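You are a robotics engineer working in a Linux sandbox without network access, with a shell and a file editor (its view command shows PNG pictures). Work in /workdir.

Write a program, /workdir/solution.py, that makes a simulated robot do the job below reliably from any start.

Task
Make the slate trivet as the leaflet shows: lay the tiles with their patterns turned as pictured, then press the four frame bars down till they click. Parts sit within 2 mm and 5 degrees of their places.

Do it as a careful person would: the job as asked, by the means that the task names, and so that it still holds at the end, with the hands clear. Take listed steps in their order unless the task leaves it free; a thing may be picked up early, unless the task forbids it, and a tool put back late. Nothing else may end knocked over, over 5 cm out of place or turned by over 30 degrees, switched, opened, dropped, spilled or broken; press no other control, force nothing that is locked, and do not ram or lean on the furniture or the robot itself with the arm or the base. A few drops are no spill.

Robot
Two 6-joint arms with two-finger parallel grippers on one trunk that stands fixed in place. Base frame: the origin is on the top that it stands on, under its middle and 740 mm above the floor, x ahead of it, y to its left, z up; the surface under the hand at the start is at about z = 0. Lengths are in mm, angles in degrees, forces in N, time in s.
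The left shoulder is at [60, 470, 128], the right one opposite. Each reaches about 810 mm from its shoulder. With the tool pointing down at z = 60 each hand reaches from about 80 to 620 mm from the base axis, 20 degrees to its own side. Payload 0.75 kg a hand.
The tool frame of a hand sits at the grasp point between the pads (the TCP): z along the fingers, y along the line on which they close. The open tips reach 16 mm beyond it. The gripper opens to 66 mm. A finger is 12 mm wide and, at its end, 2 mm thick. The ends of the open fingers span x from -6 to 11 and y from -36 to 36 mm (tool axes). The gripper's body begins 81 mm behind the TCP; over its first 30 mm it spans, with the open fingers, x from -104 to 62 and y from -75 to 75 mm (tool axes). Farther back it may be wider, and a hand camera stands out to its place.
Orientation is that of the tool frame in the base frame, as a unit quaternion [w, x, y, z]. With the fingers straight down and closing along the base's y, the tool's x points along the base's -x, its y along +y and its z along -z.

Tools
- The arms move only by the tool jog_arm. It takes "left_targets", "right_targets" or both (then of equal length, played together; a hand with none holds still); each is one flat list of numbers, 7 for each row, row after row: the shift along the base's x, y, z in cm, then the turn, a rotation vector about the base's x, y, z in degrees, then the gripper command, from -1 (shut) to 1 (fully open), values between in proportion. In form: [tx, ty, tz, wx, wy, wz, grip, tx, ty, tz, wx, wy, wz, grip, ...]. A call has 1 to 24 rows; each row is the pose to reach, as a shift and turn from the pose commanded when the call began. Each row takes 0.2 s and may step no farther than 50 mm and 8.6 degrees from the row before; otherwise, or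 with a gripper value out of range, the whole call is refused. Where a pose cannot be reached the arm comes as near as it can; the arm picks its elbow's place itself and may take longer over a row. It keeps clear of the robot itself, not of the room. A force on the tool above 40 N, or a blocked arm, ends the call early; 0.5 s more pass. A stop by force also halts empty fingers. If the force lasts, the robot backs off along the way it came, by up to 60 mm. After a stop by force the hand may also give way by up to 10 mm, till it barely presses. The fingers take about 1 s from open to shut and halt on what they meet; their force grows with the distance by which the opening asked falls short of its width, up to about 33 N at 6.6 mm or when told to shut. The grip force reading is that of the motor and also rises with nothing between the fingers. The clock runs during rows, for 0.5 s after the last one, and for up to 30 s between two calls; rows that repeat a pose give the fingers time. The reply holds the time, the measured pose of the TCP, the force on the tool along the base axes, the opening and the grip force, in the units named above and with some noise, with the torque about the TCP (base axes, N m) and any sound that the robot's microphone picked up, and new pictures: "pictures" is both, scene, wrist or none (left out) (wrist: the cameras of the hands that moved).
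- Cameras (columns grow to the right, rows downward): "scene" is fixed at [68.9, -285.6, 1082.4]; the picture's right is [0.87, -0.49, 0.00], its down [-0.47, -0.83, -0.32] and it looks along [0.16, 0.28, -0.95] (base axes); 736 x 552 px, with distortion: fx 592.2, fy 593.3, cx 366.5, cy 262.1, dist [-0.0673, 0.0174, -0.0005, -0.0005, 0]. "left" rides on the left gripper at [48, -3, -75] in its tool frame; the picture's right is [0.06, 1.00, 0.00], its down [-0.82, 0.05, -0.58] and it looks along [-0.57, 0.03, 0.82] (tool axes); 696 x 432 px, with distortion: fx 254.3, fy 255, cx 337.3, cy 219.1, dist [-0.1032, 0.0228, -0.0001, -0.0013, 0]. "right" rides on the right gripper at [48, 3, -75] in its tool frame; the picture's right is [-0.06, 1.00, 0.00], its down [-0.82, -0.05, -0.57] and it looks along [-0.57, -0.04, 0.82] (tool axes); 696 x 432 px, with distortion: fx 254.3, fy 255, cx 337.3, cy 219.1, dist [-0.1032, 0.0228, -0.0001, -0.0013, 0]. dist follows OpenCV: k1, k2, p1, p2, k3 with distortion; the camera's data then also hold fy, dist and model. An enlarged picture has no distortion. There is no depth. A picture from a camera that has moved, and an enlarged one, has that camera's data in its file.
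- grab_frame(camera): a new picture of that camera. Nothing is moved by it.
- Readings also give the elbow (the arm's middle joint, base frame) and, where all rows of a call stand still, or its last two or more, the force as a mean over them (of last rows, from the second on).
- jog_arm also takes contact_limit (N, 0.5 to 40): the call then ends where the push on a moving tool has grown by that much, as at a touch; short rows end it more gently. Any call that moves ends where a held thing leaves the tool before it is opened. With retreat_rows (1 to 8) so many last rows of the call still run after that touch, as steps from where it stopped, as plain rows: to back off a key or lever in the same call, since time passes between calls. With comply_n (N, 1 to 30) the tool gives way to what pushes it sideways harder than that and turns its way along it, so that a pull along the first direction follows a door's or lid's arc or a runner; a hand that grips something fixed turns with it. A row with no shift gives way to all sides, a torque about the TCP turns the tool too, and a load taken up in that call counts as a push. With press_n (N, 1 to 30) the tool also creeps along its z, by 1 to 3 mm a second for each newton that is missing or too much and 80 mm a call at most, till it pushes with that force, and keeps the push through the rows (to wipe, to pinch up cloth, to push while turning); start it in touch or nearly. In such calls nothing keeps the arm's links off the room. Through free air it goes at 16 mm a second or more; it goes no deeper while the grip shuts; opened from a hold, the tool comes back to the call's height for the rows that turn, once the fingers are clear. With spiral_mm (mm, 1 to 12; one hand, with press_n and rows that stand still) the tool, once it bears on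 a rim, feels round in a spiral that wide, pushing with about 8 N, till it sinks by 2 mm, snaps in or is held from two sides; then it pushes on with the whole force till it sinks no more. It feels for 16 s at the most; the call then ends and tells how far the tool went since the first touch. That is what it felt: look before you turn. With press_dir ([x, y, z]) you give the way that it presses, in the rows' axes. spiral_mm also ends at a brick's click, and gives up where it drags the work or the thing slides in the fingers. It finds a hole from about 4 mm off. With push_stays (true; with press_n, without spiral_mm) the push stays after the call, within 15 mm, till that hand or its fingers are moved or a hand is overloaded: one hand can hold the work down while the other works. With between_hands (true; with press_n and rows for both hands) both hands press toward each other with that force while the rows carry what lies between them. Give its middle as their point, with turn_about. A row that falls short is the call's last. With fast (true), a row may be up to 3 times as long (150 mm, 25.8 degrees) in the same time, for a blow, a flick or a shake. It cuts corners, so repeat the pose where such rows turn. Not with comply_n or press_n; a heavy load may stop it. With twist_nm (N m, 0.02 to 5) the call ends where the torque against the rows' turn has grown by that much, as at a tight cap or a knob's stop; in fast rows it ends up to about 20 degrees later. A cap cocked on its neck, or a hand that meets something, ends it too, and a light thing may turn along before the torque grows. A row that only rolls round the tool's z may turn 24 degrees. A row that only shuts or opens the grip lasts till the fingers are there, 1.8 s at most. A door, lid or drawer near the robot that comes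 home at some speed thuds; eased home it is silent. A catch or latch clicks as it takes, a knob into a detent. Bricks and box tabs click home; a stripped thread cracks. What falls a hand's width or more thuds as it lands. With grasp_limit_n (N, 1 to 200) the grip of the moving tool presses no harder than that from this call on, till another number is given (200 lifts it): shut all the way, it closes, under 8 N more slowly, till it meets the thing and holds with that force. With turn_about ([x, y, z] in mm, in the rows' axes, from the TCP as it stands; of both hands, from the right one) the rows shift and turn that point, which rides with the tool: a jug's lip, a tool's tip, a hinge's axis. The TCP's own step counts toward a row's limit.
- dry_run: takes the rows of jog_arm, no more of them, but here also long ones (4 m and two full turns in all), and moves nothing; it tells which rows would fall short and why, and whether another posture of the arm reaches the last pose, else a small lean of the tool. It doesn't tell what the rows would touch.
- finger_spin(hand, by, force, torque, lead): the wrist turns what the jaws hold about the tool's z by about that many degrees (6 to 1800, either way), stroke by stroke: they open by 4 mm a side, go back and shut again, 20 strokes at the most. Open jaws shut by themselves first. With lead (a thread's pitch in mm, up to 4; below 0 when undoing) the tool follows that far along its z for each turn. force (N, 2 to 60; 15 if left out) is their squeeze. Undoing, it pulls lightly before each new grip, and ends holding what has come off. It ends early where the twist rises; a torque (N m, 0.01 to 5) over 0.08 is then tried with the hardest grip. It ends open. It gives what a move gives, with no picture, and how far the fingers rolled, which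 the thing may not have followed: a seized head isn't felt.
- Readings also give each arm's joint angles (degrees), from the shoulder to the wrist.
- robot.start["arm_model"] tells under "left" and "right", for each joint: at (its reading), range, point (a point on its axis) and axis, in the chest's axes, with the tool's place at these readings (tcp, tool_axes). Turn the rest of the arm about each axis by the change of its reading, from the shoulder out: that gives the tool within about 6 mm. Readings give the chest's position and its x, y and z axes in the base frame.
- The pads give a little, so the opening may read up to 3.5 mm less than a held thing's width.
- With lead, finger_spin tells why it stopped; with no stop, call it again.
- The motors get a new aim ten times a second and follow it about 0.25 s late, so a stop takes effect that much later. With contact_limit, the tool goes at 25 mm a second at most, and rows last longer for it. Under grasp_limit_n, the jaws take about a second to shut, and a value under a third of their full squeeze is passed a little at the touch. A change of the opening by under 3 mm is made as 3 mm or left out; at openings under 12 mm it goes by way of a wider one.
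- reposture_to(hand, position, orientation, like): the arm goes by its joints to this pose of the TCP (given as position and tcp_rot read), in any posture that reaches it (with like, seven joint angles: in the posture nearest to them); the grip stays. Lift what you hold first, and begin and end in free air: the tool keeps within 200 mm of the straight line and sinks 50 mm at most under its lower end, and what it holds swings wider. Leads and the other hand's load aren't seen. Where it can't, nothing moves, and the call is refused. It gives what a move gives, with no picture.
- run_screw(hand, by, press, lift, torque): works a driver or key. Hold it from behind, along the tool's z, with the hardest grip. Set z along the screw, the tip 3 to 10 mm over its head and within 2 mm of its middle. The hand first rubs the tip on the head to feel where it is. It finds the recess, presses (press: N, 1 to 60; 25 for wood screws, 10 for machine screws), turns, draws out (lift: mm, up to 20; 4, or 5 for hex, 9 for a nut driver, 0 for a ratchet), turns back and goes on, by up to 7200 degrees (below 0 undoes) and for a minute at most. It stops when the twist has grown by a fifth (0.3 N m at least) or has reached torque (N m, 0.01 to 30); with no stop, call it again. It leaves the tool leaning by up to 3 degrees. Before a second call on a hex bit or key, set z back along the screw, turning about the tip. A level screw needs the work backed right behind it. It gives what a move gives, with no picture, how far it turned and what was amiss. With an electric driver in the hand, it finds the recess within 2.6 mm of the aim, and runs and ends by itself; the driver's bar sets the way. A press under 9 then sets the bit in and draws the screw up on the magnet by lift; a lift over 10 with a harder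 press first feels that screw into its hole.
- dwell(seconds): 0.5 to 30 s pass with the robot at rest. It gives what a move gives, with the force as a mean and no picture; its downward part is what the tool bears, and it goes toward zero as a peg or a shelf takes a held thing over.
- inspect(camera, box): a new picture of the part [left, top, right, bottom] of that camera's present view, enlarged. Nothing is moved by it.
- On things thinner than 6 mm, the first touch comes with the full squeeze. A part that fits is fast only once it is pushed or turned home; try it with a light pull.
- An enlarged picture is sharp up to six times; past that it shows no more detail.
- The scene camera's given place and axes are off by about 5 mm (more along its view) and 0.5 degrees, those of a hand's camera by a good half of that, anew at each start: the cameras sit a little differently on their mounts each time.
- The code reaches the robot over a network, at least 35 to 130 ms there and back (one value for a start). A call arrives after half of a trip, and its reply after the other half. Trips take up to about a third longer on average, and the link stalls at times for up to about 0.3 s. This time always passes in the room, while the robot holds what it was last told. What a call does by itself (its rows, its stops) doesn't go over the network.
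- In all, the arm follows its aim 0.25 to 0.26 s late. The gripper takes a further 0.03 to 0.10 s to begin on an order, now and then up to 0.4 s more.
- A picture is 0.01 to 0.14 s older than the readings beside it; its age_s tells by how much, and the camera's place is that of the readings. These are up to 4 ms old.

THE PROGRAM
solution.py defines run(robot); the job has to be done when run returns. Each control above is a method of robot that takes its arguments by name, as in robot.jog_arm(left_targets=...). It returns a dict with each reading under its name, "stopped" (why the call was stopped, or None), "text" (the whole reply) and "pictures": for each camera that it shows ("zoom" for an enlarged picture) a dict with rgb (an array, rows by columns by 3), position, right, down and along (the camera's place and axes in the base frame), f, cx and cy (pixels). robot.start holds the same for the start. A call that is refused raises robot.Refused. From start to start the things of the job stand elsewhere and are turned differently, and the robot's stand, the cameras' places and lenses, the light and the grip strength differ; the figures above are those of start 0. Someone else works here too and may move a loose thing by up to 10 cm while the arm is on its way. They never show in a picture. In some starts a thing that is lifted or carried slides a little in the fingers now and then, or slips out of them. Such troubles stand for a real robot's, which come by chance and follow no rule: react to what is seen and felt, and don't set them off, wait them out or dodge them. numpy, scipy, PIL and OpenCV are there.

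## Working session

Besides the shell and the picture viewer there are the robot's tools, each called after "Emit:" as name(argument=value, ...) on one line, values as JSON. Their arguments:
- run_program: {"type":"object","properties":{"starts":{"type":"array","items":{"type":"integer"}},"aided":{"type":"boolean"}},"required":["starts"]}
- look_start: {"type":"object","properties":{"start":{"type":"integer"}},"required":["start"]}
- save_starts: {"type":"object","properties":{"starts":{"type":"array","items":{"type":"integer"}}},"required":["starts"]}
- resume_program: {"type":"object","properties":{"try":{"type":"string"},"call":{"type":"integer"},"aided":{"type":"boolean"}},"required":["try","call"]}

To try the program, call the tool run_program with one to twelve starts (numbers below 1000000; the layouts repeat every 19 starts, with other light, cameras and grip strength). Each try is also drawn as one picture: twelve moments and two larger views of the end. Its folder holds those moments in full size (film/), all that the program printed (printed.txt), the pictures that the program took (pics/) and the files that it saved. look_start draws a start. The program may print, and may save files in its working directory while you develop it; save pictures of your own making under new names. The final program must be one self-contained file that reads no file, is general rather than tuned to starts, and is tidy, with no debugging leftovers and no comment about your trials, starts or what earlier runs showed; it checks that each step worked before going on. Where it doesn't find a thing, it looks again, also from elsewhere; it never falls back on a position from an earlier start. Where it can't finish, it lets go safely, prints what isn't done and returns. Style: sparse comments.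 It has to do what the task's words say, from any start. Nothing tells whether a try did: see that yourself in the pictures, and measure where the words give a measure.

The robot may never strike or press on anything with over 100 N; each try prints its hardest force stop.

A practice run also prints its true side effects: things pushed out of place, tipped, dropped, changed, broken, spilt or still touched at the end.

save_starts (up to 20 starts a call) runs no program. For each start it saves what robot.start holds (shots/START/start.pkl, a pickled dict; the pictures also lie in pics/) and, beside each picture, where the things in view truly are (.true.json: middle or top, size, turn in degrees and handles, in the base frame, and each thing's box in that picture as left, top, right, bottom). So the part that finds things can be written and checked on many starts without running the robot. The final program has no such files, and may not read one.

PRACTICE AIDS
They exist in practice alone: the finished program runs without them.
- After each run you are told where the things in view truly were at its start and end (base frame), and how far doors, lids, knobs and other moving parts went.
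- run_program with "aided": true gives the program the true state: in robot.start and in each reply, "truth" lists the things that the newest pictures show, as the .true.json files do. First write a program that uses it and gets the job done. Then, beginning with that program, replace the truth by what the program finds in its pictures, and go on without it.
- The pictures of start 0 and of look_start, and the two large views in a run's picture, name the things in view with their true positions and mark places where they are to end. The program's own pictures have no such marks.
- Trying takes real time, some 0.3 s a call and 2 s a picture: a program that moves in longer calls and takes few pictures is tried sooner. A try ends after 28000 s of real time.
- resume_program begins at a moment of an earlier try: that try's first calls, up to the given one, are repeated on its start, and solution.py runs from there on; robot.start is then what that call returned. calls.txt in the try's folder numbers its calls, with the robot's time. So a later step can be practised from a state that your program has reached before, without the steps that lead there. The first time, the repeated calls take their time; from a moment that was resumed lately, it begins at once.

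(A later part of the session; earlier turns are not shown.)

Emit:
run_program(starts=[22,23,24,27,28,29,33,34,35,36,37,51])

```text
start 22: the program ran to its end; ended at 1511 s after 771 calls; force stops 0; side effects: none; picture: runs/020_start22/film.png
truly, at the start (base frame, mm): corner tile middle [323.0, 130.0, 17.0], turned 2.0 degrees; rust tile middle [243.0, 212.0, 17.0], turned -93.0 degrees; rust tile middle [458.0, -315.0, 13.0], turned -161.0 degrees; corner tile middle [339.0, -232.0, 17.0], turned 2.0 degrees; gray tile middle [403.0, 212.0, 17.0], turned -87.0 degrees; half sun tile middle [242.0, -217.0, 17.0], turned 36.0 degrees; half sun tile middle [243.0, 130.0, 17.0], turned -89.0 degrees; gray tile middle [270.0, -465.0, 5.0], turned -99.0 degrees; corner tile middle [448.0, -392.0, 16.0], turned 4.0 degrees; rust tile middle [431.0, 145.0, 17.0], turned 77.0 degrees; rust tile middle [428.0, -241.0, 17.0], turned 12.0 degrees; corner tile middle [323.0, 212.0, 17.0], turned -86.0 degrees; long frame bar middle [173.0, 90.0, 18.0], turned -90.0 degrees; long frame bar middle [151.0, -200.0, 18.0], turned -91.0 degrees; short frame bar middle [392.0, 289.0, 18.0], turned 75.0 degrees; short frame bar middle [262.0, -385.0, 18.0], turned 88.0 degrees
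truly, at the end (base frame, mm): corner tile middle [280.0, 27.0, 27.0], turned -90.0 degrees; rust tile middle [280.0, -23.0, 27.0], turned -90.0 degrees; rust tile middle [280.0, -75.0, 27.0], turned -179.0 degrees; corner tile middle [279.0, -127.0, 27.0], turned 0.0 degrees; gray tile middle [331.0, 28.0, 27.0], turned -90.0 degrees; half sun tile middle [331.0, -75.0, 27.0], turned 90.0 degrees; half sun tile middle [331.0, -23.0, 27.0], turned -90.0 degrees; gray tile middle [331.0, -126.0, 27.0], turned -90.0 degrees; corner tile middle [382.0, -126.0, 27.0], turned 90.0 degrees; rust tile middle [383.0, -24.0, 27.0], turned 0.0 degrees; rust tile middle [382.0, -75.0, 27.0], turned 0.0 degrees; corner tile middle [383.0, 28.0, 27.0], turned 180.0 degrees; long frame bar middle [244.0, -49.0, 28.0], turned -90.0 degrees; long frame bar middle [418.0, -50.0, 28.0], turned -90.0 degrees; short frame bar middle [331.0, 64.0, 28.0], turned 90.0 degrees; short frame bar middle [331.0, -162.0, 28.0], turned 90.0 degrees
Setback: there is no clear way.

start 23: the program ran to its end; ended at 1600 s after 801 calls; force stops 0; side effects: none; picture: runs/020_start23/film.png
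truly, at the start (base frame, mm): corner tile middle [323.0, 180.0, 17.0], turned 2.0 degrees; rust tile middle [179.0, 5.0, 17.0], turned 18.0 degrees; rust tile middle [318.0, -404.0, 5.0], turned 93.0 degrees; corner tile middle [271.0, -329.0, 17.0], turned 174.0 degrees; gray tile middle [416.0, 252.0, 17.0], turned -6.0 degrees; half sun tile middle [423.0, -283.0, 17.0], turned 39.0 degrees; half sun tile middle [243.0, 180.0, 17.0], turned -89.0 degrees; gray tile middle [347.0, -171.0, 17.0], turned -4.0 degrees; corner tile middle [259.0, -253.0, 17.0], turned 116.0 degrees; rust tile middle [403.0, 180.0, 17.0], turned -88.0 degrees; rust tile middle [420.0, -183.0, 17.0], turned -110.0 degrees; corner tile middle [239.0, 295.0, 17.0], turned -24.0 degrees; long frame bar middle [161.0, 233.0, 18.0], turned -86.0 degrees; long frame bar middle [137.0, -151.0, 17.0], turned 65.0 degrees; short frame bar middle [372.0, 337.0, 18.0], turned -108.0 degrees; short frame bar middle [420.0, -341.0, 18.0], turned -90.0 degrees
truly, at the end (base frame, mm): corner tile middle [281.0, 79.0, 27.0], turned -90.0 degrees; rust tile middle [282.0, 28.0, 27.0], turned 0.0 degrees; rust tile middle [282.0, -24.0, 27.0], turned 90.0 degrees; corner tile middle [282.0, -75.0, 27.0], turned 0.0 degrees; gray tile middle [332.0, 79.0, 27.0], turned 0.0 degrees; half sun tile middle [333.0, -23.0, 27.0], turned 90.0 degrees; half sun tile middle [333.0, 27.0, 27.0], turned -90.0 degrees; gray tile middle [332.0, -76.0, 27.0], turned 0.0 degrees; corner tile middle [383.0, -75.0, 27.0], turned 90.0 degrees; rust tile middle [384.0, 28.0, 27.0], turned -90.0 degrees; rust tile middle [384.0, -24.0, 27.0], turned -90.0 degrees; corner tile middle [383.0, 80.0, 27.0], turned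 -180.0 degrees; long frame bar middle [420.0, 2.0, 28.0], turned 90.0 degrees; long frame bar middle [245.0, 2.0, 28.0], turned 90.0 degrees; short frame bar middle [332.0, 115.0, 28.0], turned -90.0 degrees; short frame bar middle [333.0, -111.0, 28.0], turned -90.0 degrees
Setback: the left arm was stopped: stopped in row 13 (left hand): the held thing left the tool; the commanded pose is now the measured one.
Setback: the left arm was stopped: stopped in row 10 (left hand): the held thing left the tool; the commanded pose is now the measured one.

start 24: the program ran to its end; ended at 1825 s after 901 calls; force stops 0; side effects: none; picture: runs/020_start24/film.png
truly, at the start (base frame, mm): corner tile middle [323.0, 130.0, 17.0], turned 2.0 degrees; rust tile middle [243.0, 212.0, 17.0], turned -93.0 degrees; rust tile middle [339.0, -440.0, 12.0], turned -29.0 degrees; corner tile middle [323.0, -230.0, 17.0], turned -92.0 degrees; gray tile middle [403.0, 212.0, 17.0], turned -87.0 degrees; half sun tile middle [471.0, -309.0, 11.0], turned 169.0 degrees; half sun tile middle [243.0, 130.0, 17.0], turned -89.0 degrees; gray tile middle [243.0, -230.0, 17.0], turned -93.0 degrees; corner tile middle [387.0, -318.0, 17.0], turned 107.0 degrees; rust tile middle [405.0, 111.0, 17.0], turned 96.0 degrees; rust tile middle [402.0, -250.0, 17.0], turned 180.0 degrees; corner tile middle [323.0, 212.0, 17.0], turned -86.0 degrees; long frame bar middle [173.0, 90.0, 18.0], turned -90.0 degrees; long frame bar middle [173.0, -190.0, 18.0], turned -90.0 degrees; short frame bar middle [226.0, 296.0, 18.0], turned 62.0 degrees; short frame bar middle [325.0, -385.0, 18.0], turned -90.0 degrees
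truly, at the end (base frame, mm): corner tile middle [282.0, 26.0, 27.0], turned -90.0 degrees; rust tile middle [281.0, -25.0, 27.0], turned -90.0 degrees; rust tile middle [383.0, -76.0, 27.0], turned 0.0 degrees; corner tile middle [282.0, -127.0, 27.0], turned 0.0 degrees; gray tile middle [332.0, 26.0, 27.0], turned -90.0 degrees; half sun tile middle [333.0, -76.0, 27.0], turned 90.0 degrees; half sun tile middle [332.0, -25.0, 27.0], turned -90.0 degrees; gray tile middle [332.0, -128.0, 27.0], turned -90.0 degrees; corner tile middle [384.0, -128.0, 27.0], turned 89.0 degrees; rust tile middle [384.0, -25.0, 27.0], turned 90.0 degrees; rust tile middle [281.0, -76.0, 27.0], turned -90.0 degrees; corner tile middle [383.0, 26.0, 27.0], turned -180.0 degrees; long frame bar middle [245.0, -51.0, 28.0], turned -90.0 degrees; long frame bar middle [420.0, -51.0, 28.0], turned -90.0 degrees; short frame bar middle [332.0, 62.0, 28.0], turned -90.0 degrees; short frame bar middle [332.0, -164.0, 28.0], turned -90.0 degrees
Setback: the right arm was stopped: stopped in row 8 (right hand): the held thing left the tool; the commanded pose is now the measured one.
Setback: the right arm was stopped: stopped in row 10 (right hand): the held thing left the tool; the commanded pose is now the measured one.
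Setback: the right arm was stopped: stopped in row 6 (right hand): the held thing left the tool; the commanded pose is now the measured one.
Setback: the left arm was stopped: stopped in row 19 (left hand): the held thing left the tool; the commanded pose is now the measured one.
Not done: the short bar at [  0.  114.4] is not known to be home.

start 27: the program ran to its end; ended at 1870 s after 922 calls; force stops 0; side effects: none; picture: runs/020_start27/film.png
truly, at the start (base frame, mm): corner tile middle [373.0, 180.0, 17.0], turned 2.0 degrees; rust tile middle [299.0, 242.0, 17.0], turned 26.0 degrees; rust tile middle [344.0, -394.0, 5.0], turned 12.0 degrees; corner tile middle [373.0, -180.0, 17.0], turned -92.0 degrees; gray tile middle [453.0, 262.0, 17.0], turned -87.0 degrees; half sun tile middle [461.0, -289.0, 17.0], turned 96.0 degrees; half sun tile middle [243.0, 121.0, 17.0], turned 14.0 degrees; gray tile middle [293.0, -208.0, 17.0], turned -24.0 degrees; corner tile middle [373.0, -262.0, 17.0], turned 88.0 degrees; rust tile middle [477.0, 173.0, 17.0], turned -89.0 degrees; rust tile middle [482.0, -208.0, 17.0], turned -75.0 degrees; corner tile middle [373.0, 262.0, 17.0], turned -86.0 degrees; long frame bar middle [206.0, 289.0, 18.0], turned -101.0 degrees; long frame bar middle [178.0, -217.0, 6.0], turned -86.0 degrees; short frame bar middle [397.0, 354.0, 18.0], turned -81.0 degrees; short frame bar middle [451.0, -394.0, 14.0], turned 46.0 degrees
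truly, at the end (base frame, mm): corner tile middle [329.0, 76.0, 27.0], turned -90.0 degrees; rust tile middle [329.0, 25.0, 27.0], turned 0.0 degrees; rust tile middle [329.0, -26.0, 27.0], turned 0.0 degrees; corner tile middle [329.0, -77.0, 27.0], turned 0.0 degrees; gray tile middle [380.0, 77.0, 27.0], turned 0.0 degrees; half sun tile middle [381.0, -26.0, 27.0], turned 90.0 degrees; half sun tile middle [381.0, 25.0, 27.0], turned -90.0 degrees; gray tile middle [381.0, -78.0, 27.0], turned 0.0 degrees; corner tile middle [432.0, -77.0, 27.0], turned 90.0 degrees; rust tile middle [431.0, 25.0, 27.0], turned -89.0 degrees; rust tile middle [432.0, -26.0, 27.0], turned -90.0 degrees; corner tile middle [432.0, 77.0, 27.0], turned -179.0 degrees; long frame bar middle [468.0, 0.0, 28.0], turned 90.0 degrees; long frame bar middle [293.0, -1.0, 28.0], turned 90.0 degrees; short frame bar middle [380.0, 113.0, 28.0], turned -90.0 degrees; short frame bar middle [381.0, -113.0, 28.0], turned 90.0 degrees
Setback: the left arm was stopped: stopped in row 10 (left hand): the held thing left the tool; the commanded pose is now the measured one.
Setback: the right arm was stopped: stopped in row 20 (right hand): the held thing left the tool; the commanded pose is now the measured one.
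Setback: the left arm was stopped: stopped in row 13 (left hand): the held thing left the tool; the commanded pose is now the measured one.
Setback: the fingers did not get down beside the part.
Setback: a laid tile is not to be seen.
Setback: a laid bar is not to be seen.
Setback: there is no clear way.

start 28: the program ran to its end; ended at 1899 s after 915 calls; force stops 0; side effects: none; picture: runs/020_start28/film.png
truly, at the start (base frame, mm): corner tile middle [373.0, 230.0, 17.0], turned 2.0 degrees; rust tile middle [349.0, 301.0, 17.0], turned -138.0 degrees; rust tile middle [347.0, -209.0, 17.0], turned 130.0 degrees; corner tile middle [308.0, -116.0, 17.0], turned -25.0 degrees; gray tile middle [478.0, 301.0, 17.0], turned -160.0 degrees; half sun tile middle [505.0, -258.0, 14.0], turned -114.0 degrees; half sun tile middle [293.0, 230.0, 17.0], turned -89.0 degrees; gray tile middle [474.0, -336.0, 12.0], turned -174.0 degrees; corner tile middle [364.0, -379.0, 5.0], turned -66.0 degrees; rust tile middle [453.0, 230.0, 17.0], turned -88.0 degrees; rust tile middle [482.0, -135.0, 17.0], turned -53.0 degrees; corner tile middle [216.0, 350.0, 17.0], turned 93.0 degrees; long frame bar middle [223.0, 190.0, 18.0], turned -90.0 degrees; long frame bar middle [198.0, -175.0, 18.0], turned 109.0 degrees; short frame bar middle [441.0, 432.0, 15.0], turned 120.0 degrees; short frame bar middle [375.0, -285.0, 18.0], turned -90.0 degrees
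truly, at the end (base frame, mm): corner tile middle [329.0, 127.0, 27.0], turned -90.0 degrees; rust tile middle [330.0, 76.0, 27.0], turned -180.0 degrees; rust tile middle [329.0, 25.0, 27.0], turned 90.0 degrees; corner tile middle [329.0, -27.0, 27.0], turned 0.0 degrees; gray tile middle [381.0, 127.0, 27.0], turned -90.0 degrees; half sun tile middle [381.0, 25.0, 27.0], turned 90.0 degrees; half sun tile middle [381.0, 77.0, 27.0], turned -90.0 degrees; gray tile middle [381.0, -27.0, 27.0], turned -180.0 degrees; corner tile middle [432.0, -26.0, 27.0], turned 90.0 degrees; rust tile middle [432.0, 76.0, 27.0], turned -90.0 degrees; rust tile middle [432.0, 25.0, 27.0], turned 0.0 degrees; corner tile middle [432.0, 128.0, 27.0], turned -180.0 degrees; long frame bar middle [468.0, 51.0, 28.0], turned -90.0 degrees; long frame bar middle [294.0, 51.0, 28.0], turned 90.0 degrees; short frame bar middle [381.0, 164.0, 28.0], turned 90.0 degrees; short frame bar middle [381.0, -62.0, 28.0], turned -90.0 degrees
Setback: there is no clear way.

start 29: the program ran to its end; ended at 1630 s after 831 calls; force stops 0; side effects: none; picture: runs/020_start29/film.png
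truly, at the start (base frame, mm): corner tile middle [358.0, 163.0, 17.0], turned 84.0 degrees; rust tile middle [293.0, 262.0, 17.0], turned -93.0 degrees; rust tile middle [293.0, -403.0, 5.0], turned -53.0 degrees; corner tile middle [366.0, -193.0, 17.0], turned 88.0 degrees; gray tile middle [219.0, 319.0, 17.0], turned -4.0 degrees; half sun tile middle [508.0, -349.0, 13.0], turned -102.0 degrees; half sun tile middle [293.0, 180.0, 17.0], turned -89.0 degrees; gray tile middle [293.0, -180.0, 17.0], turned -93.0 degrees; corner tile middle [414.0, -259.0, 17.0], turned -179.0 degrees; rust tile middle [453.0, 180.0, 17.0], turned -88.0 degrees; rust tile middle [320.0, -267.0, 17.0], turned 89.0 degrees; corner tile middle [368.0, 291.0, 17.0], turned 44.0 degrees; long frame bar middle [223.0, 140.0, 18.0], turned -90.0 degrees; long frame bar middle [203.0, -114.0, 18.0], turned 69.0 degrees; short frame bar middle [475.0, 377.0, 16.0], turned 155.0 degrees; short frame bar middle [375.0, -335.0, 18.0], turned -90.0 degrees
truly, at the end (base frame, mm): corner tile middle [332.0, 78.0, 27.0], turned -90.0 degrees; rust tile middle [332.0, 26.0, 27.0], turned -90.0 degrees; rust tile middle [434.0, -25.0, 27.0], turned -90.0 degrees; corner tile middle [434.0, -76.0, 27.0], turned 90.0 degrees; gray tile middle [382.0, 77.0, 27.0], turned 0.0 degrees; half sun tile middle [382.0, -25.0, 27.0], turned 90.0 degrees; half sun tile middle [383.0, 26.0, 27.0], turned -90.0 degrees; gray tile middle [383.0, -76.0, 27.0], turned -90.0 degrees; corner tile middle [331.0, -76.0, 27.0], turned 0.0 degrees; rust tile middle [433.0, 26.0, 27.0], turned -90.0 degrees; rust tile middle [332.0, -26.0, 27.0], turned 90.0 degrees; corner tile middle [434.0, 78.0, 27.0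], turned -180.0 degrees; long frame bar middle [295.0, 1.0, 28.0], turned -90.0 degrees; long frame bar middle [470.0, 1.0, 28.0], turned 90.0 degrees; short frame bar middle [383.0, 114.0, 28.0], turned 90.0 degrees; short frame bar middle [383.0, -112.0, 28.0], turned -90.0 degrees

start 33: the program ran to its end; ended at 1423 s after 729 calls; force stops 0; side effects: none; picture: runs/020_start33/film.png
truly, at the start (base frame, mm): rust tile middle [194.0, 322.0, 17.0], turned 133.0 degrees; rust tile middle [207.0, -409.0, 5.0], turned -83.0 degrees; corner tile middle [273.0, -180.0, 17.0], turned -92.0 degrees; gray tile middle [391.0, 251.0, 17.0], turned -164.0 degrees; half sun tile middle [410.0, -330.0, 12.0], turned -4.0 degrees; half sun tile middle [193.0, 180.0, 17.0], turned -89.0 degrees; gray tile middle [193.0, -180.0, 17.0], turned -93.0 degrees; corner tile middle [270.0, -284.0, 17.0], turned 9.0 degrees; rust tile middle [353.0, 180.0, 17.0], turned -88.0 degrees; rust tile middle [353.0, -180.0, 17.0], turned -91.0 degrees; corner tile middle [275.0, 190.0, 17.0], turned -5.0 degrees; long frame bar middle [123.0, 140.0, 18.0], turned -90.0 degrees; long frame bar middle [80.0, -207.0, 15.0], turned -109.0 degrees; short frame bar middle [292.0, 381.0, 16.0], turned -143.0 degrees; short frame bar middle [348.0, -328.0, 18.0], turned -1.0 degrees; trivet base middle [281.0, 0.0, 23.0], turned -90.0 degrees
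truly, at the end (base frame, mm): corner tile middle [333.0, 77.0, 27.0], turned 180.0 degrees; rust tile middle [333.0, 24.0, 27.0], turned 90.0 degrees; rust tile middle [230.0, -26.0, 27.0], turned -90.0 degrees; corner tile middle [230.0, -77.0, 27.0], turned 0.0 degrees; gray tile middle [282.0, 76.0, 27.0], turned 180.0 degrees; half sun tile middle [281.0, -26.0, 27.0], turned 90.0 degrees; half sun tile middle [281.0, 25.0, 27.0], turned -90.0 degrees; gray tile middle [281.0, -77.0, 27.0], turned -90.0 degrees; corner tile middle [332.0, -78.0, 27.0], turned 89.0 degrees; rust tile middle [230.0, 26.0, 27.0], turned -90.0 degrees; rust tile middle [332.0, -27.0, 27.0], turned -90.0 degrees; corner tile middle [230.0, 76.0, 27.0], turned -90.0 degrees; long frame bar middle [194.0, 0.0, 28.0], turned -90.0 degrees; long frame bar middle [369.0, -1.0, 29.0], turned -90.0 degrees; short frame bar middle [282.0, 112.0, 28.0], turned -90.0 degrees; short frame bar middle [281.0, -114.0, 28.0], turned -90.0 degrees
Setback: the left arm was stopped: stopped in row 6 (left hand): the held thing left the tool; the commanded pose is now the measured one.
Setback: the right arm was stopped: stopped in row 5 (right hand): the held thing left the tool; the commanded pose is now the measured one.
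Not done: the long bar at [88.45  0.  ] is not known to be home.

start 34: the program ran to its end; ended at 1419 s after 708 calls; force stops 0; side effects: none; picture: runs/020_start34/film.png
truly, at the start (base frame, mm): corner tile middle [323.0, 180.0, 17.0], turned 2.0 degrees; rust tile middle [222.0, 283.0, 17.0], turned 23.0 degrees; rust tile middle [312.0, -178.0, 17.0], turned 112.0 degrees; corner tile middle [408.0, -191.0, 17.0], turned 153.0 degrees; gray tile middle [407.0, 283.0, 17.0], turned 69.0 degrees; half sun tile middle [403.0, -262.0, 17.0], turned -178.0 degrees; half sun tile middle [193.0, -58.0, 17.0], turned -75.0 degrees; gray tile middle [243.0, -180.0, 17.0], turned -93.0 degrees; corner tile middle [248.0, -248.0, 17.0], turned -176.0 degrees; rust tile middle [179.0, 41.0, 17.0], turned -175.0 degrees; rust tile middle [325.0, -413.0, 5.0], turned 20.0 degrees; corner tile middle [323.0, 262.0, 17.0], turned -86.0 degrees; long frame bar middle [146.0, 218.0, 18.0], turned 79.0 degrees; long frame bar middle [168.0, -231.0, 18.0], turned 81.0 degrees; short frame bar middle [325.0, 335.0, 18.0], turned -90.0 degrees; short frame bar middle [439.0, -360.0, 18.0], turned -130.0 degrees
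truly, at the end (base frame, mm): corner tile middle [280.0, 77.0, 27.0], turned -90.0 degrees; rust tile middle [382.0, 27.0, 27.0], turned 0.0 degrees; rust tile middle [382.0, -25.0, 27.0], turned -180.0 degrees; corner tile middle [383.0, -76.0, 27.0], turned 90.0 degrees; gray tile middle [330.0, 78.0, 27.0], turned 90.0 degrees; half sun tile middle [331.0, -25.0, 27.0], turned 90.0 degrees; half sun tile middle [331.0, 27.0, 27.0], turned -90.0 degrees; gray tile middle [332.0, -76.0, 27.0], turned -90.0 degrees; corner tile middle [281.0, -76.0, 27.0], turned 0.0 degrees; rust tile middle [280.0, 26.0, 27.0], turned -180.0 degrees; rust tile middle [280.0, -26.0, 27.0], turned 0.0 degrees; corner tile middle [382.0, 78.0, 27.0], turned -179.0 degrees; long frame bar middle [418.0, 1.0, 28.0], turned 90.0 degrees; long frame bar middle [244.0, 0.0, 28.0], turned 90.0 degrees; short frame bar middle [330.0, 114.0, 28.0], turned -90.0 degrees; short frame bar middle [332.0, -112.0, 28.0], turned -89.0 degrees

start 35: the program ran to its end; ended at 1703 s after 859 calls; force stops 0; side effects: none; picture: runs/020_start35/film.png
truly, at the start (base frame, mm): corner tile middle [310.0, 193.0, 17.0], turned 13.0 degrees; rust tile middle [293.0, 262.0, 17.0], turned -93.0 degrees; rust tile middle [299.0, -228.0, 17.0], turned 101.0 degrees; corner tile middle [380.0, -173.0, 17.0], turned 14.0 degrees; gray tile middle [453.0, 262.0, 17.0], turned -87.0 degrees; half sun tile middle [505.0, -257.0, 14.0], turned 94.0 degrees; half sun tile middle [174.0, 44.0, 11.0], turned -176.0 degrees; gray tile middle [343.0, -417.0, 5.0], turned -178.0 degrees; corner tile middle [373.0, -262.0, 17.0], turned 88.0 degrees; rust tile middle [384.0,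 188.0, 17.0], turned 84.0 degrees; rust tile middle [511.0, -335.0, 12.0], turned 169.0 degrees; corner tile middle [489.0, 177.0, 17.0], turned 103.0 degrees; long frame bar middle [241.0, 146.0, 18.0], turned -90.0 degrees; long frame bar middle [162.0, -169.0, 8.0], turned -83.0 degrees; short frame bar middle [349.0, 385.0, 14.0], turned -66.0 degrees; short frame bar middle [311.0, -330.0, 18.0], turned -94.0 degrees
truly, at the end (base frame, mm): corner tile middle [330.0, 78.0, 27.0], turned -90.0 degrees; rust tile middle [432.0, 26.0, 27.0], turned -90.0 degrees; rust tile middle [330.0, -24.0, 27.0], turned 90.0 degrees; corner tile middle [330.0, -76.0, 27.0], turned 0.0 degrees; gray tile middle [381.0, 78.0, 27.0], turned -90.0 degrees; half sun tile middle [381.0, -25.0, 27.0], turned 90.0 degrees; half sun tile middle [381.0, 27.0, 27.0], turned -90.0 degrees; gray tile middle [381.0, -76.0, 27.0], turned -180.0 degrees; corner tile middle [433.0, -76.0, 27.0], turned 90.0 degrees; rust tile middle [330.0, 27.0, 27.0], turned 90.0 degrees; rust tile middle [432.0, -24.0, 27.0], turned -180.0 degrees; corner tile middle [432.0, 79.0, 27.0], turned -180.0 degrees; long frame bar middle [294.0, 1.0, 28.0], turned -90.0 degrees; long frame bar middle [469.0, 1.0, 28.0], turned -90.0 degrees; short frame bar middle [381.0, 114.0, 28.0], turned -90.0 degrees; short frame bar middle [381.0, -112.0, 28.0], turned -90.0 degrees

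start 36: the program ran to its end; ended at 1584 s after 770 calls; force stops 0; side effects: none; picture: runs/020_start36/film.png
truly, at the start (base frame, mm): corner tile middle [323.0, 230.0, 17.0], turned 2.0 degrees; rust tile middle [243.0, 312.0, 17.0], turned -93.0 degrees; rust tile middle [283.0, -224.0, 17.0], turned -102.0 degrees; corner tile middle [462.0, -211.0, 13.0], turned -133.0 degrees; gray tile middle [403.0, 312.0, 17.0], turned -87.0 degrees; half sun tile middle [342.0, -345.0, 11.0], turned 24.0 degrees; half sun tile middle [243.0, 230.0, 17.0], turned -89.0 degrees; gray tile middle [292.0, -128.0, 17.0], turned 100.0 degrees; corner tile middle [362.0, -227.0, 17.0], turned -135.0 degrees; rust tile middle [426.0, 218.0, 17.0], turned -155.0 degrees; rust tile middle [403.0, -130.0, 17.0], turned -91.0 degrees; corner tile middle [319.0, 341.0, 17.0], turned 135.0 degrees; long frame bar middle [173.0, 190.0, 18.0], turned -90.0 degrees; long frame bar middle [173.0, -90.0, 18.0], turned -90.0 degrees; short frame bar middle [452.0, 376.0, 17.0], turned 94.0 degrees; short frame bar middle [325.0, -285.0, 18.0], turned -90.0 degrees
truly, at the end (base frame, mm): corner tile middle [280.0, 126.0, 27.0], turned -90.0 degrees; rust tile middle [383.0, 75.0, 27.0], turned -90.0 degrees; rust tile middle [280.0, 74.0, 27.0], turned -180.0 degrees; corner tile middle [281.0, -28.0, 27.0], turned 0.0 degrees; gray tile middle [331.0, 126.0, 27.0], turned -90.0 degrees; half sun tile middle [332.0, 24.0, 27.0], turned 90.0 degrees; half sun tile middle [332.0, 75.0, 27.0], turned -90.0 degrees; gray tile middle [332.0, -28.0, 27.0], turned 90.0 degrees; corner tile middle [383.0, -28.0, 27.0], turned 90.0 degrees; rust tile middle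 [382.0, 24.0, 27.0], turned -180.0 degrees; rust tile middle [280.0, 24.0, 27.0], turned -90.0 degrees; corner tile middle [382.0, 126.0, 27.0], turned -180.0 degrees; long frame bar middle [418.0, 50.0, 28.0], turned 90.0 degrees; long frame bar middle [244.0, 49.0, 28.0], turned -90.0 degrees; short frame bar middle [331.0, 162.0, 28.0], turned 90.0 degrees; short frame bar middle [332.0, -64.0, 28.0], turned -90.0 degrees
Setback: a bar does not go on to its peg.

start 37: the program ran to its end; ended at 2673 s after 1235 calls; force stops 0; side effects: none; picture: runs/020_start37/film.png
truly, at the start (base frame, mm): corner tile middle [373.0, 230.0, 17.0], turned 2.0 degrees; rust tile middle [312.0, 324.0, 17.0], turned -179.0 degrees; rust tile middle [387.0, -378.0, 5.0], turned -134.0 degrees; corner tile middle [373.0, -130.0, 17.0], turned -92.0 degrees; gray tile middle [476.0, 320.0, 17.0], turned 52.0 degrees; half sun tile middle [418.0, -202.0, 17.0], turned -46.0 degrees; half sun tile middle [293.0, 230.0, 17.0], turned -89.0 degrees; gray tile middle [302.0, -231.0, 17.0], turned 161.0 degrees; corner tile middle [299.0, -339.0, 11.0], turned 9.0 degrees; rust tile middle [453.0, 230.0, 17.0], turned -88.0 degrees; rust tile middle [453.0, -130.0, 17.0], turned -91.0 degrees; corner tile middle [218.0, 359.0, 17.0], turned 35.0 degrees; long frame bar middle [223.0, 190.0, 18.0], turned -90.0 degrees; long frame bar middle [223.0, -90.0, 18.0], turned -90.0 degrees; short frame bar middle [470.0, 429.0, 10.0], turned 83.0 degrees; short frame bar middle [472.0, -276.0, 18.0], turned -91.0 degrees
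truly, at the end (base frame, mm): corner tile middle [330.0, 128.0, 27.0], turned -90.0 degrees; rust tile middle [331.0, 77.0, 27.0], turned -180.0 degrees; rust tile middle [433.0, 26.0, 27.0], turned -180.0 degrees; corner tile middle [331.0, -26.0, 27.0], turned 0.0 degrees; gray tile middle [381.0, 129.0, 27.0], turned 90.0 degrees; half sun tile middle [382.0, 25.0, 27.0], turned 90.0 degrees; half sun tile middle [382.0, 77.0, 27.0], turned -90.0 degrees; gray tile middle [383.0, -25.0, 27.0], turned -180.0 degrees; corner tile middle [434.0, -26.0, 27.0], turned 90.0 degrees; rust tile middle [433.0, 77.0, 27.0], turned -90.0 degrees; rust tile middle [330.0, 26.0, 27.0], turned -90.0 degrees; corner tile middle [433.0, 129.0, 27.0], turned -179.0 degrees; long frame bar middle [469.0, 52.0, 28.0], turned -90.0 degrees; long frame bar middle [295.0, 51.0, 28.0], turned -90.0 degrees; short frame bar middle [381.0, 164.0, 28.0], turned 90.0 degrees; short frame bar middle [382.0, -62.0, 28.0], turned -90.0 degrees
Setback: a tile does not settle in its pocket.
Setback: a tile does not settle in its pocket.
Setback: a tile does not settle in its pocket.
Setback: a tile does not settle in its pocket.
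Setback: a tile does not settle in its pocket.
Setback: the left arm was stopped: stopped in row 20 (left hand): the held thing left the tool; the commanded pose is now the measured one.
Setback: the left arm was stopped: stopped in row 6 (left hand): the held thing left the tool; the commanded pose is now the measured one.
Setback: the right arm was stopped: stopped in row 5 (right hand): the held thing left the tool; the commanded pose is now the measured one.

start 51: the program ran to its end; ended at 1779 s after 895 calls; force stops 0; side effects: none; picture: runs/020_start51/film.png
truly, at the start (base frame, mm): corner tile middle [135.0, -20.0, 17.0], turned -160.0 degrees; rust tile middle [73.0, 224.0, 11.0], turned -172.0 degrees; rust tile middle [205.0, -227.0, 17.0], turned 171.0 degrees; corner tile middle [283.0, -352.0, 5.0], turned 155.0 degrees; gray tile middle [389.0, 311.0, 17.0], turned -130.0 degrees; half sun tile middle [410.0, -280.0, 13.0], turned 10.0 degrees; half sun tile middle [288.0, 243.0, 17.0], turned -103.0 degrees; gray tile middle [228.0, -124.0, 17.0], turned 106.0 degrees; corner tile middle [278.0, -227.0, 17.0], turned -74.0 degrees; rust tile middle [390.0, 219.0, 17.0], turned 124.0 degrees; rust tile middle [360.0, -207.0, 17.0], turned 41.0 degrees; corner tile middle [170.0, 258.0, 17.0], turned 176.0 degrees; long frame bar middle [112.0, 323.0, 18.0], turned 0.0 degrees; long frame bar middle [76.0, 4.0, 6.0], turned -90.0 degrees; short frame bar middle [303.0, 433.0, 16.0], turned 140.0 degrees; short frame bar middle [275.0, -285.0, 18.0], turned -90.0 degrees
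truly, at the end (base frame, mm): corner tile middle [231.0, 127.0, 27.0], turned -90.0 degrees; rust tile middle [230.0, 77.0, 27.0], turned 180.0 degrees; rust tile middle [230.0, 25.0, 27.0], turned 180.0 degrees; corner tile middle [332.0, -26.0, 27.0], turned 90.0 degrees; gray tile middle [281.0, 127.0, 27.0], turned 180.0 degrees; half sun tile middle [281.0, 76.0, 27.0], turned -90.0 degrees; half sun tile middle [282.0, 25.0, 27.0], turned 90.0 degrees; gray tile middle [281.0, -27.0, 27.0], turned 90.0 degrees; corner tile middle [230.0, -26.0, 27.0], turned 0.0 degrees; rust tile middle [333.0, 77.0, 27.0], turned 90.0 degrees; rust tile middle [333.0, 24.0, 27.0], turned 90.0 degrees; corner tile middle [333.0, 127.0, 27.0], turned 180.0 degrees; long frame bar middle [194.0, 51.0, 28.0], turned -90.0 degrees; long frame bar middle [369.0, 51.0, 28.0], turned -90.0 degrees; short frame bar middle [282.0, 164.0, 28.0], turned 90.0 degrees; short frame bar middle [281.0, -62.0, 28.0], turned -90.0 degrees
Setback: the right arm was stopped: stopped in row 16 (right hand): the held thing left the tool; the commanded pose is now the measured one.
Setback: the right arm was stopped: stopped in row 6 (right hand): the held thing left the tool; the commanded pose is now the measured one.
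Setback: the left arm was stopped: stopped in row 6 (left hand): the held thing left the tool; the commanded pose is now the measured one.
Setback: a laid tile is not to be seen.
```

```bash
cd /workdir; ls; ls dev; ls runs | tail -30; wc -l dev/p*.py
```

```text
__pycache__
dev
pics
runs
shots
solution.py
start0
tmp
R.py
a1.py
a2.py
a3.py
bars.py
c1.py
c2.py
c3.py
c4.py
c5.py
c6.py
c7.py
c8.py
e1.py
e2.py
e3.py
ed.py
f1.py
f2.py
f3.py
g0.py
g1.py
g2.py
g3.py
g4.py
lib.py
logw.py
mk.sh
p1.py
p2.py
p3.py
p4.py
p5.py
p5_v4.py
p6.py
p7.py
p7_old.py
p7_v4.py
pl.py
plot.py
q1.py
q2.py
q3.py
q4.py
q5.py
q6.py
q7.py
replay.py
res.py
s1.py
state.py
t1.py
t2.py
t3.py
util.py
wrap.py
x0.py
x1.py
013_start15
013_start4
014_start0
014_start1
014_start2
014_start3
015_start19
015_start20
015_start21
015_start25
015_start26
015_start30
015_start31
015_start32
016_start20
017_start32
018_start32
019_start32
020_start22
020_start23
020_start24
020_start27
020_start28
020_start29
020_start33
020_start34
020_start35
020_start36
020_start37
020_start51
    80 dev/p1.py
   162 dev/p2.py
   107 dev/p3.py
   236 dev/p4.py
   252 dev/p5.py
   225 dev/p5_v4.py
   151 dev/p6.py
   714 dev/p7.py
   608 dev/p7_old.py
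   702 dev/p7_v4.py
    31 dev/pl.py
    14 dev/plot.py
  3282 total
```

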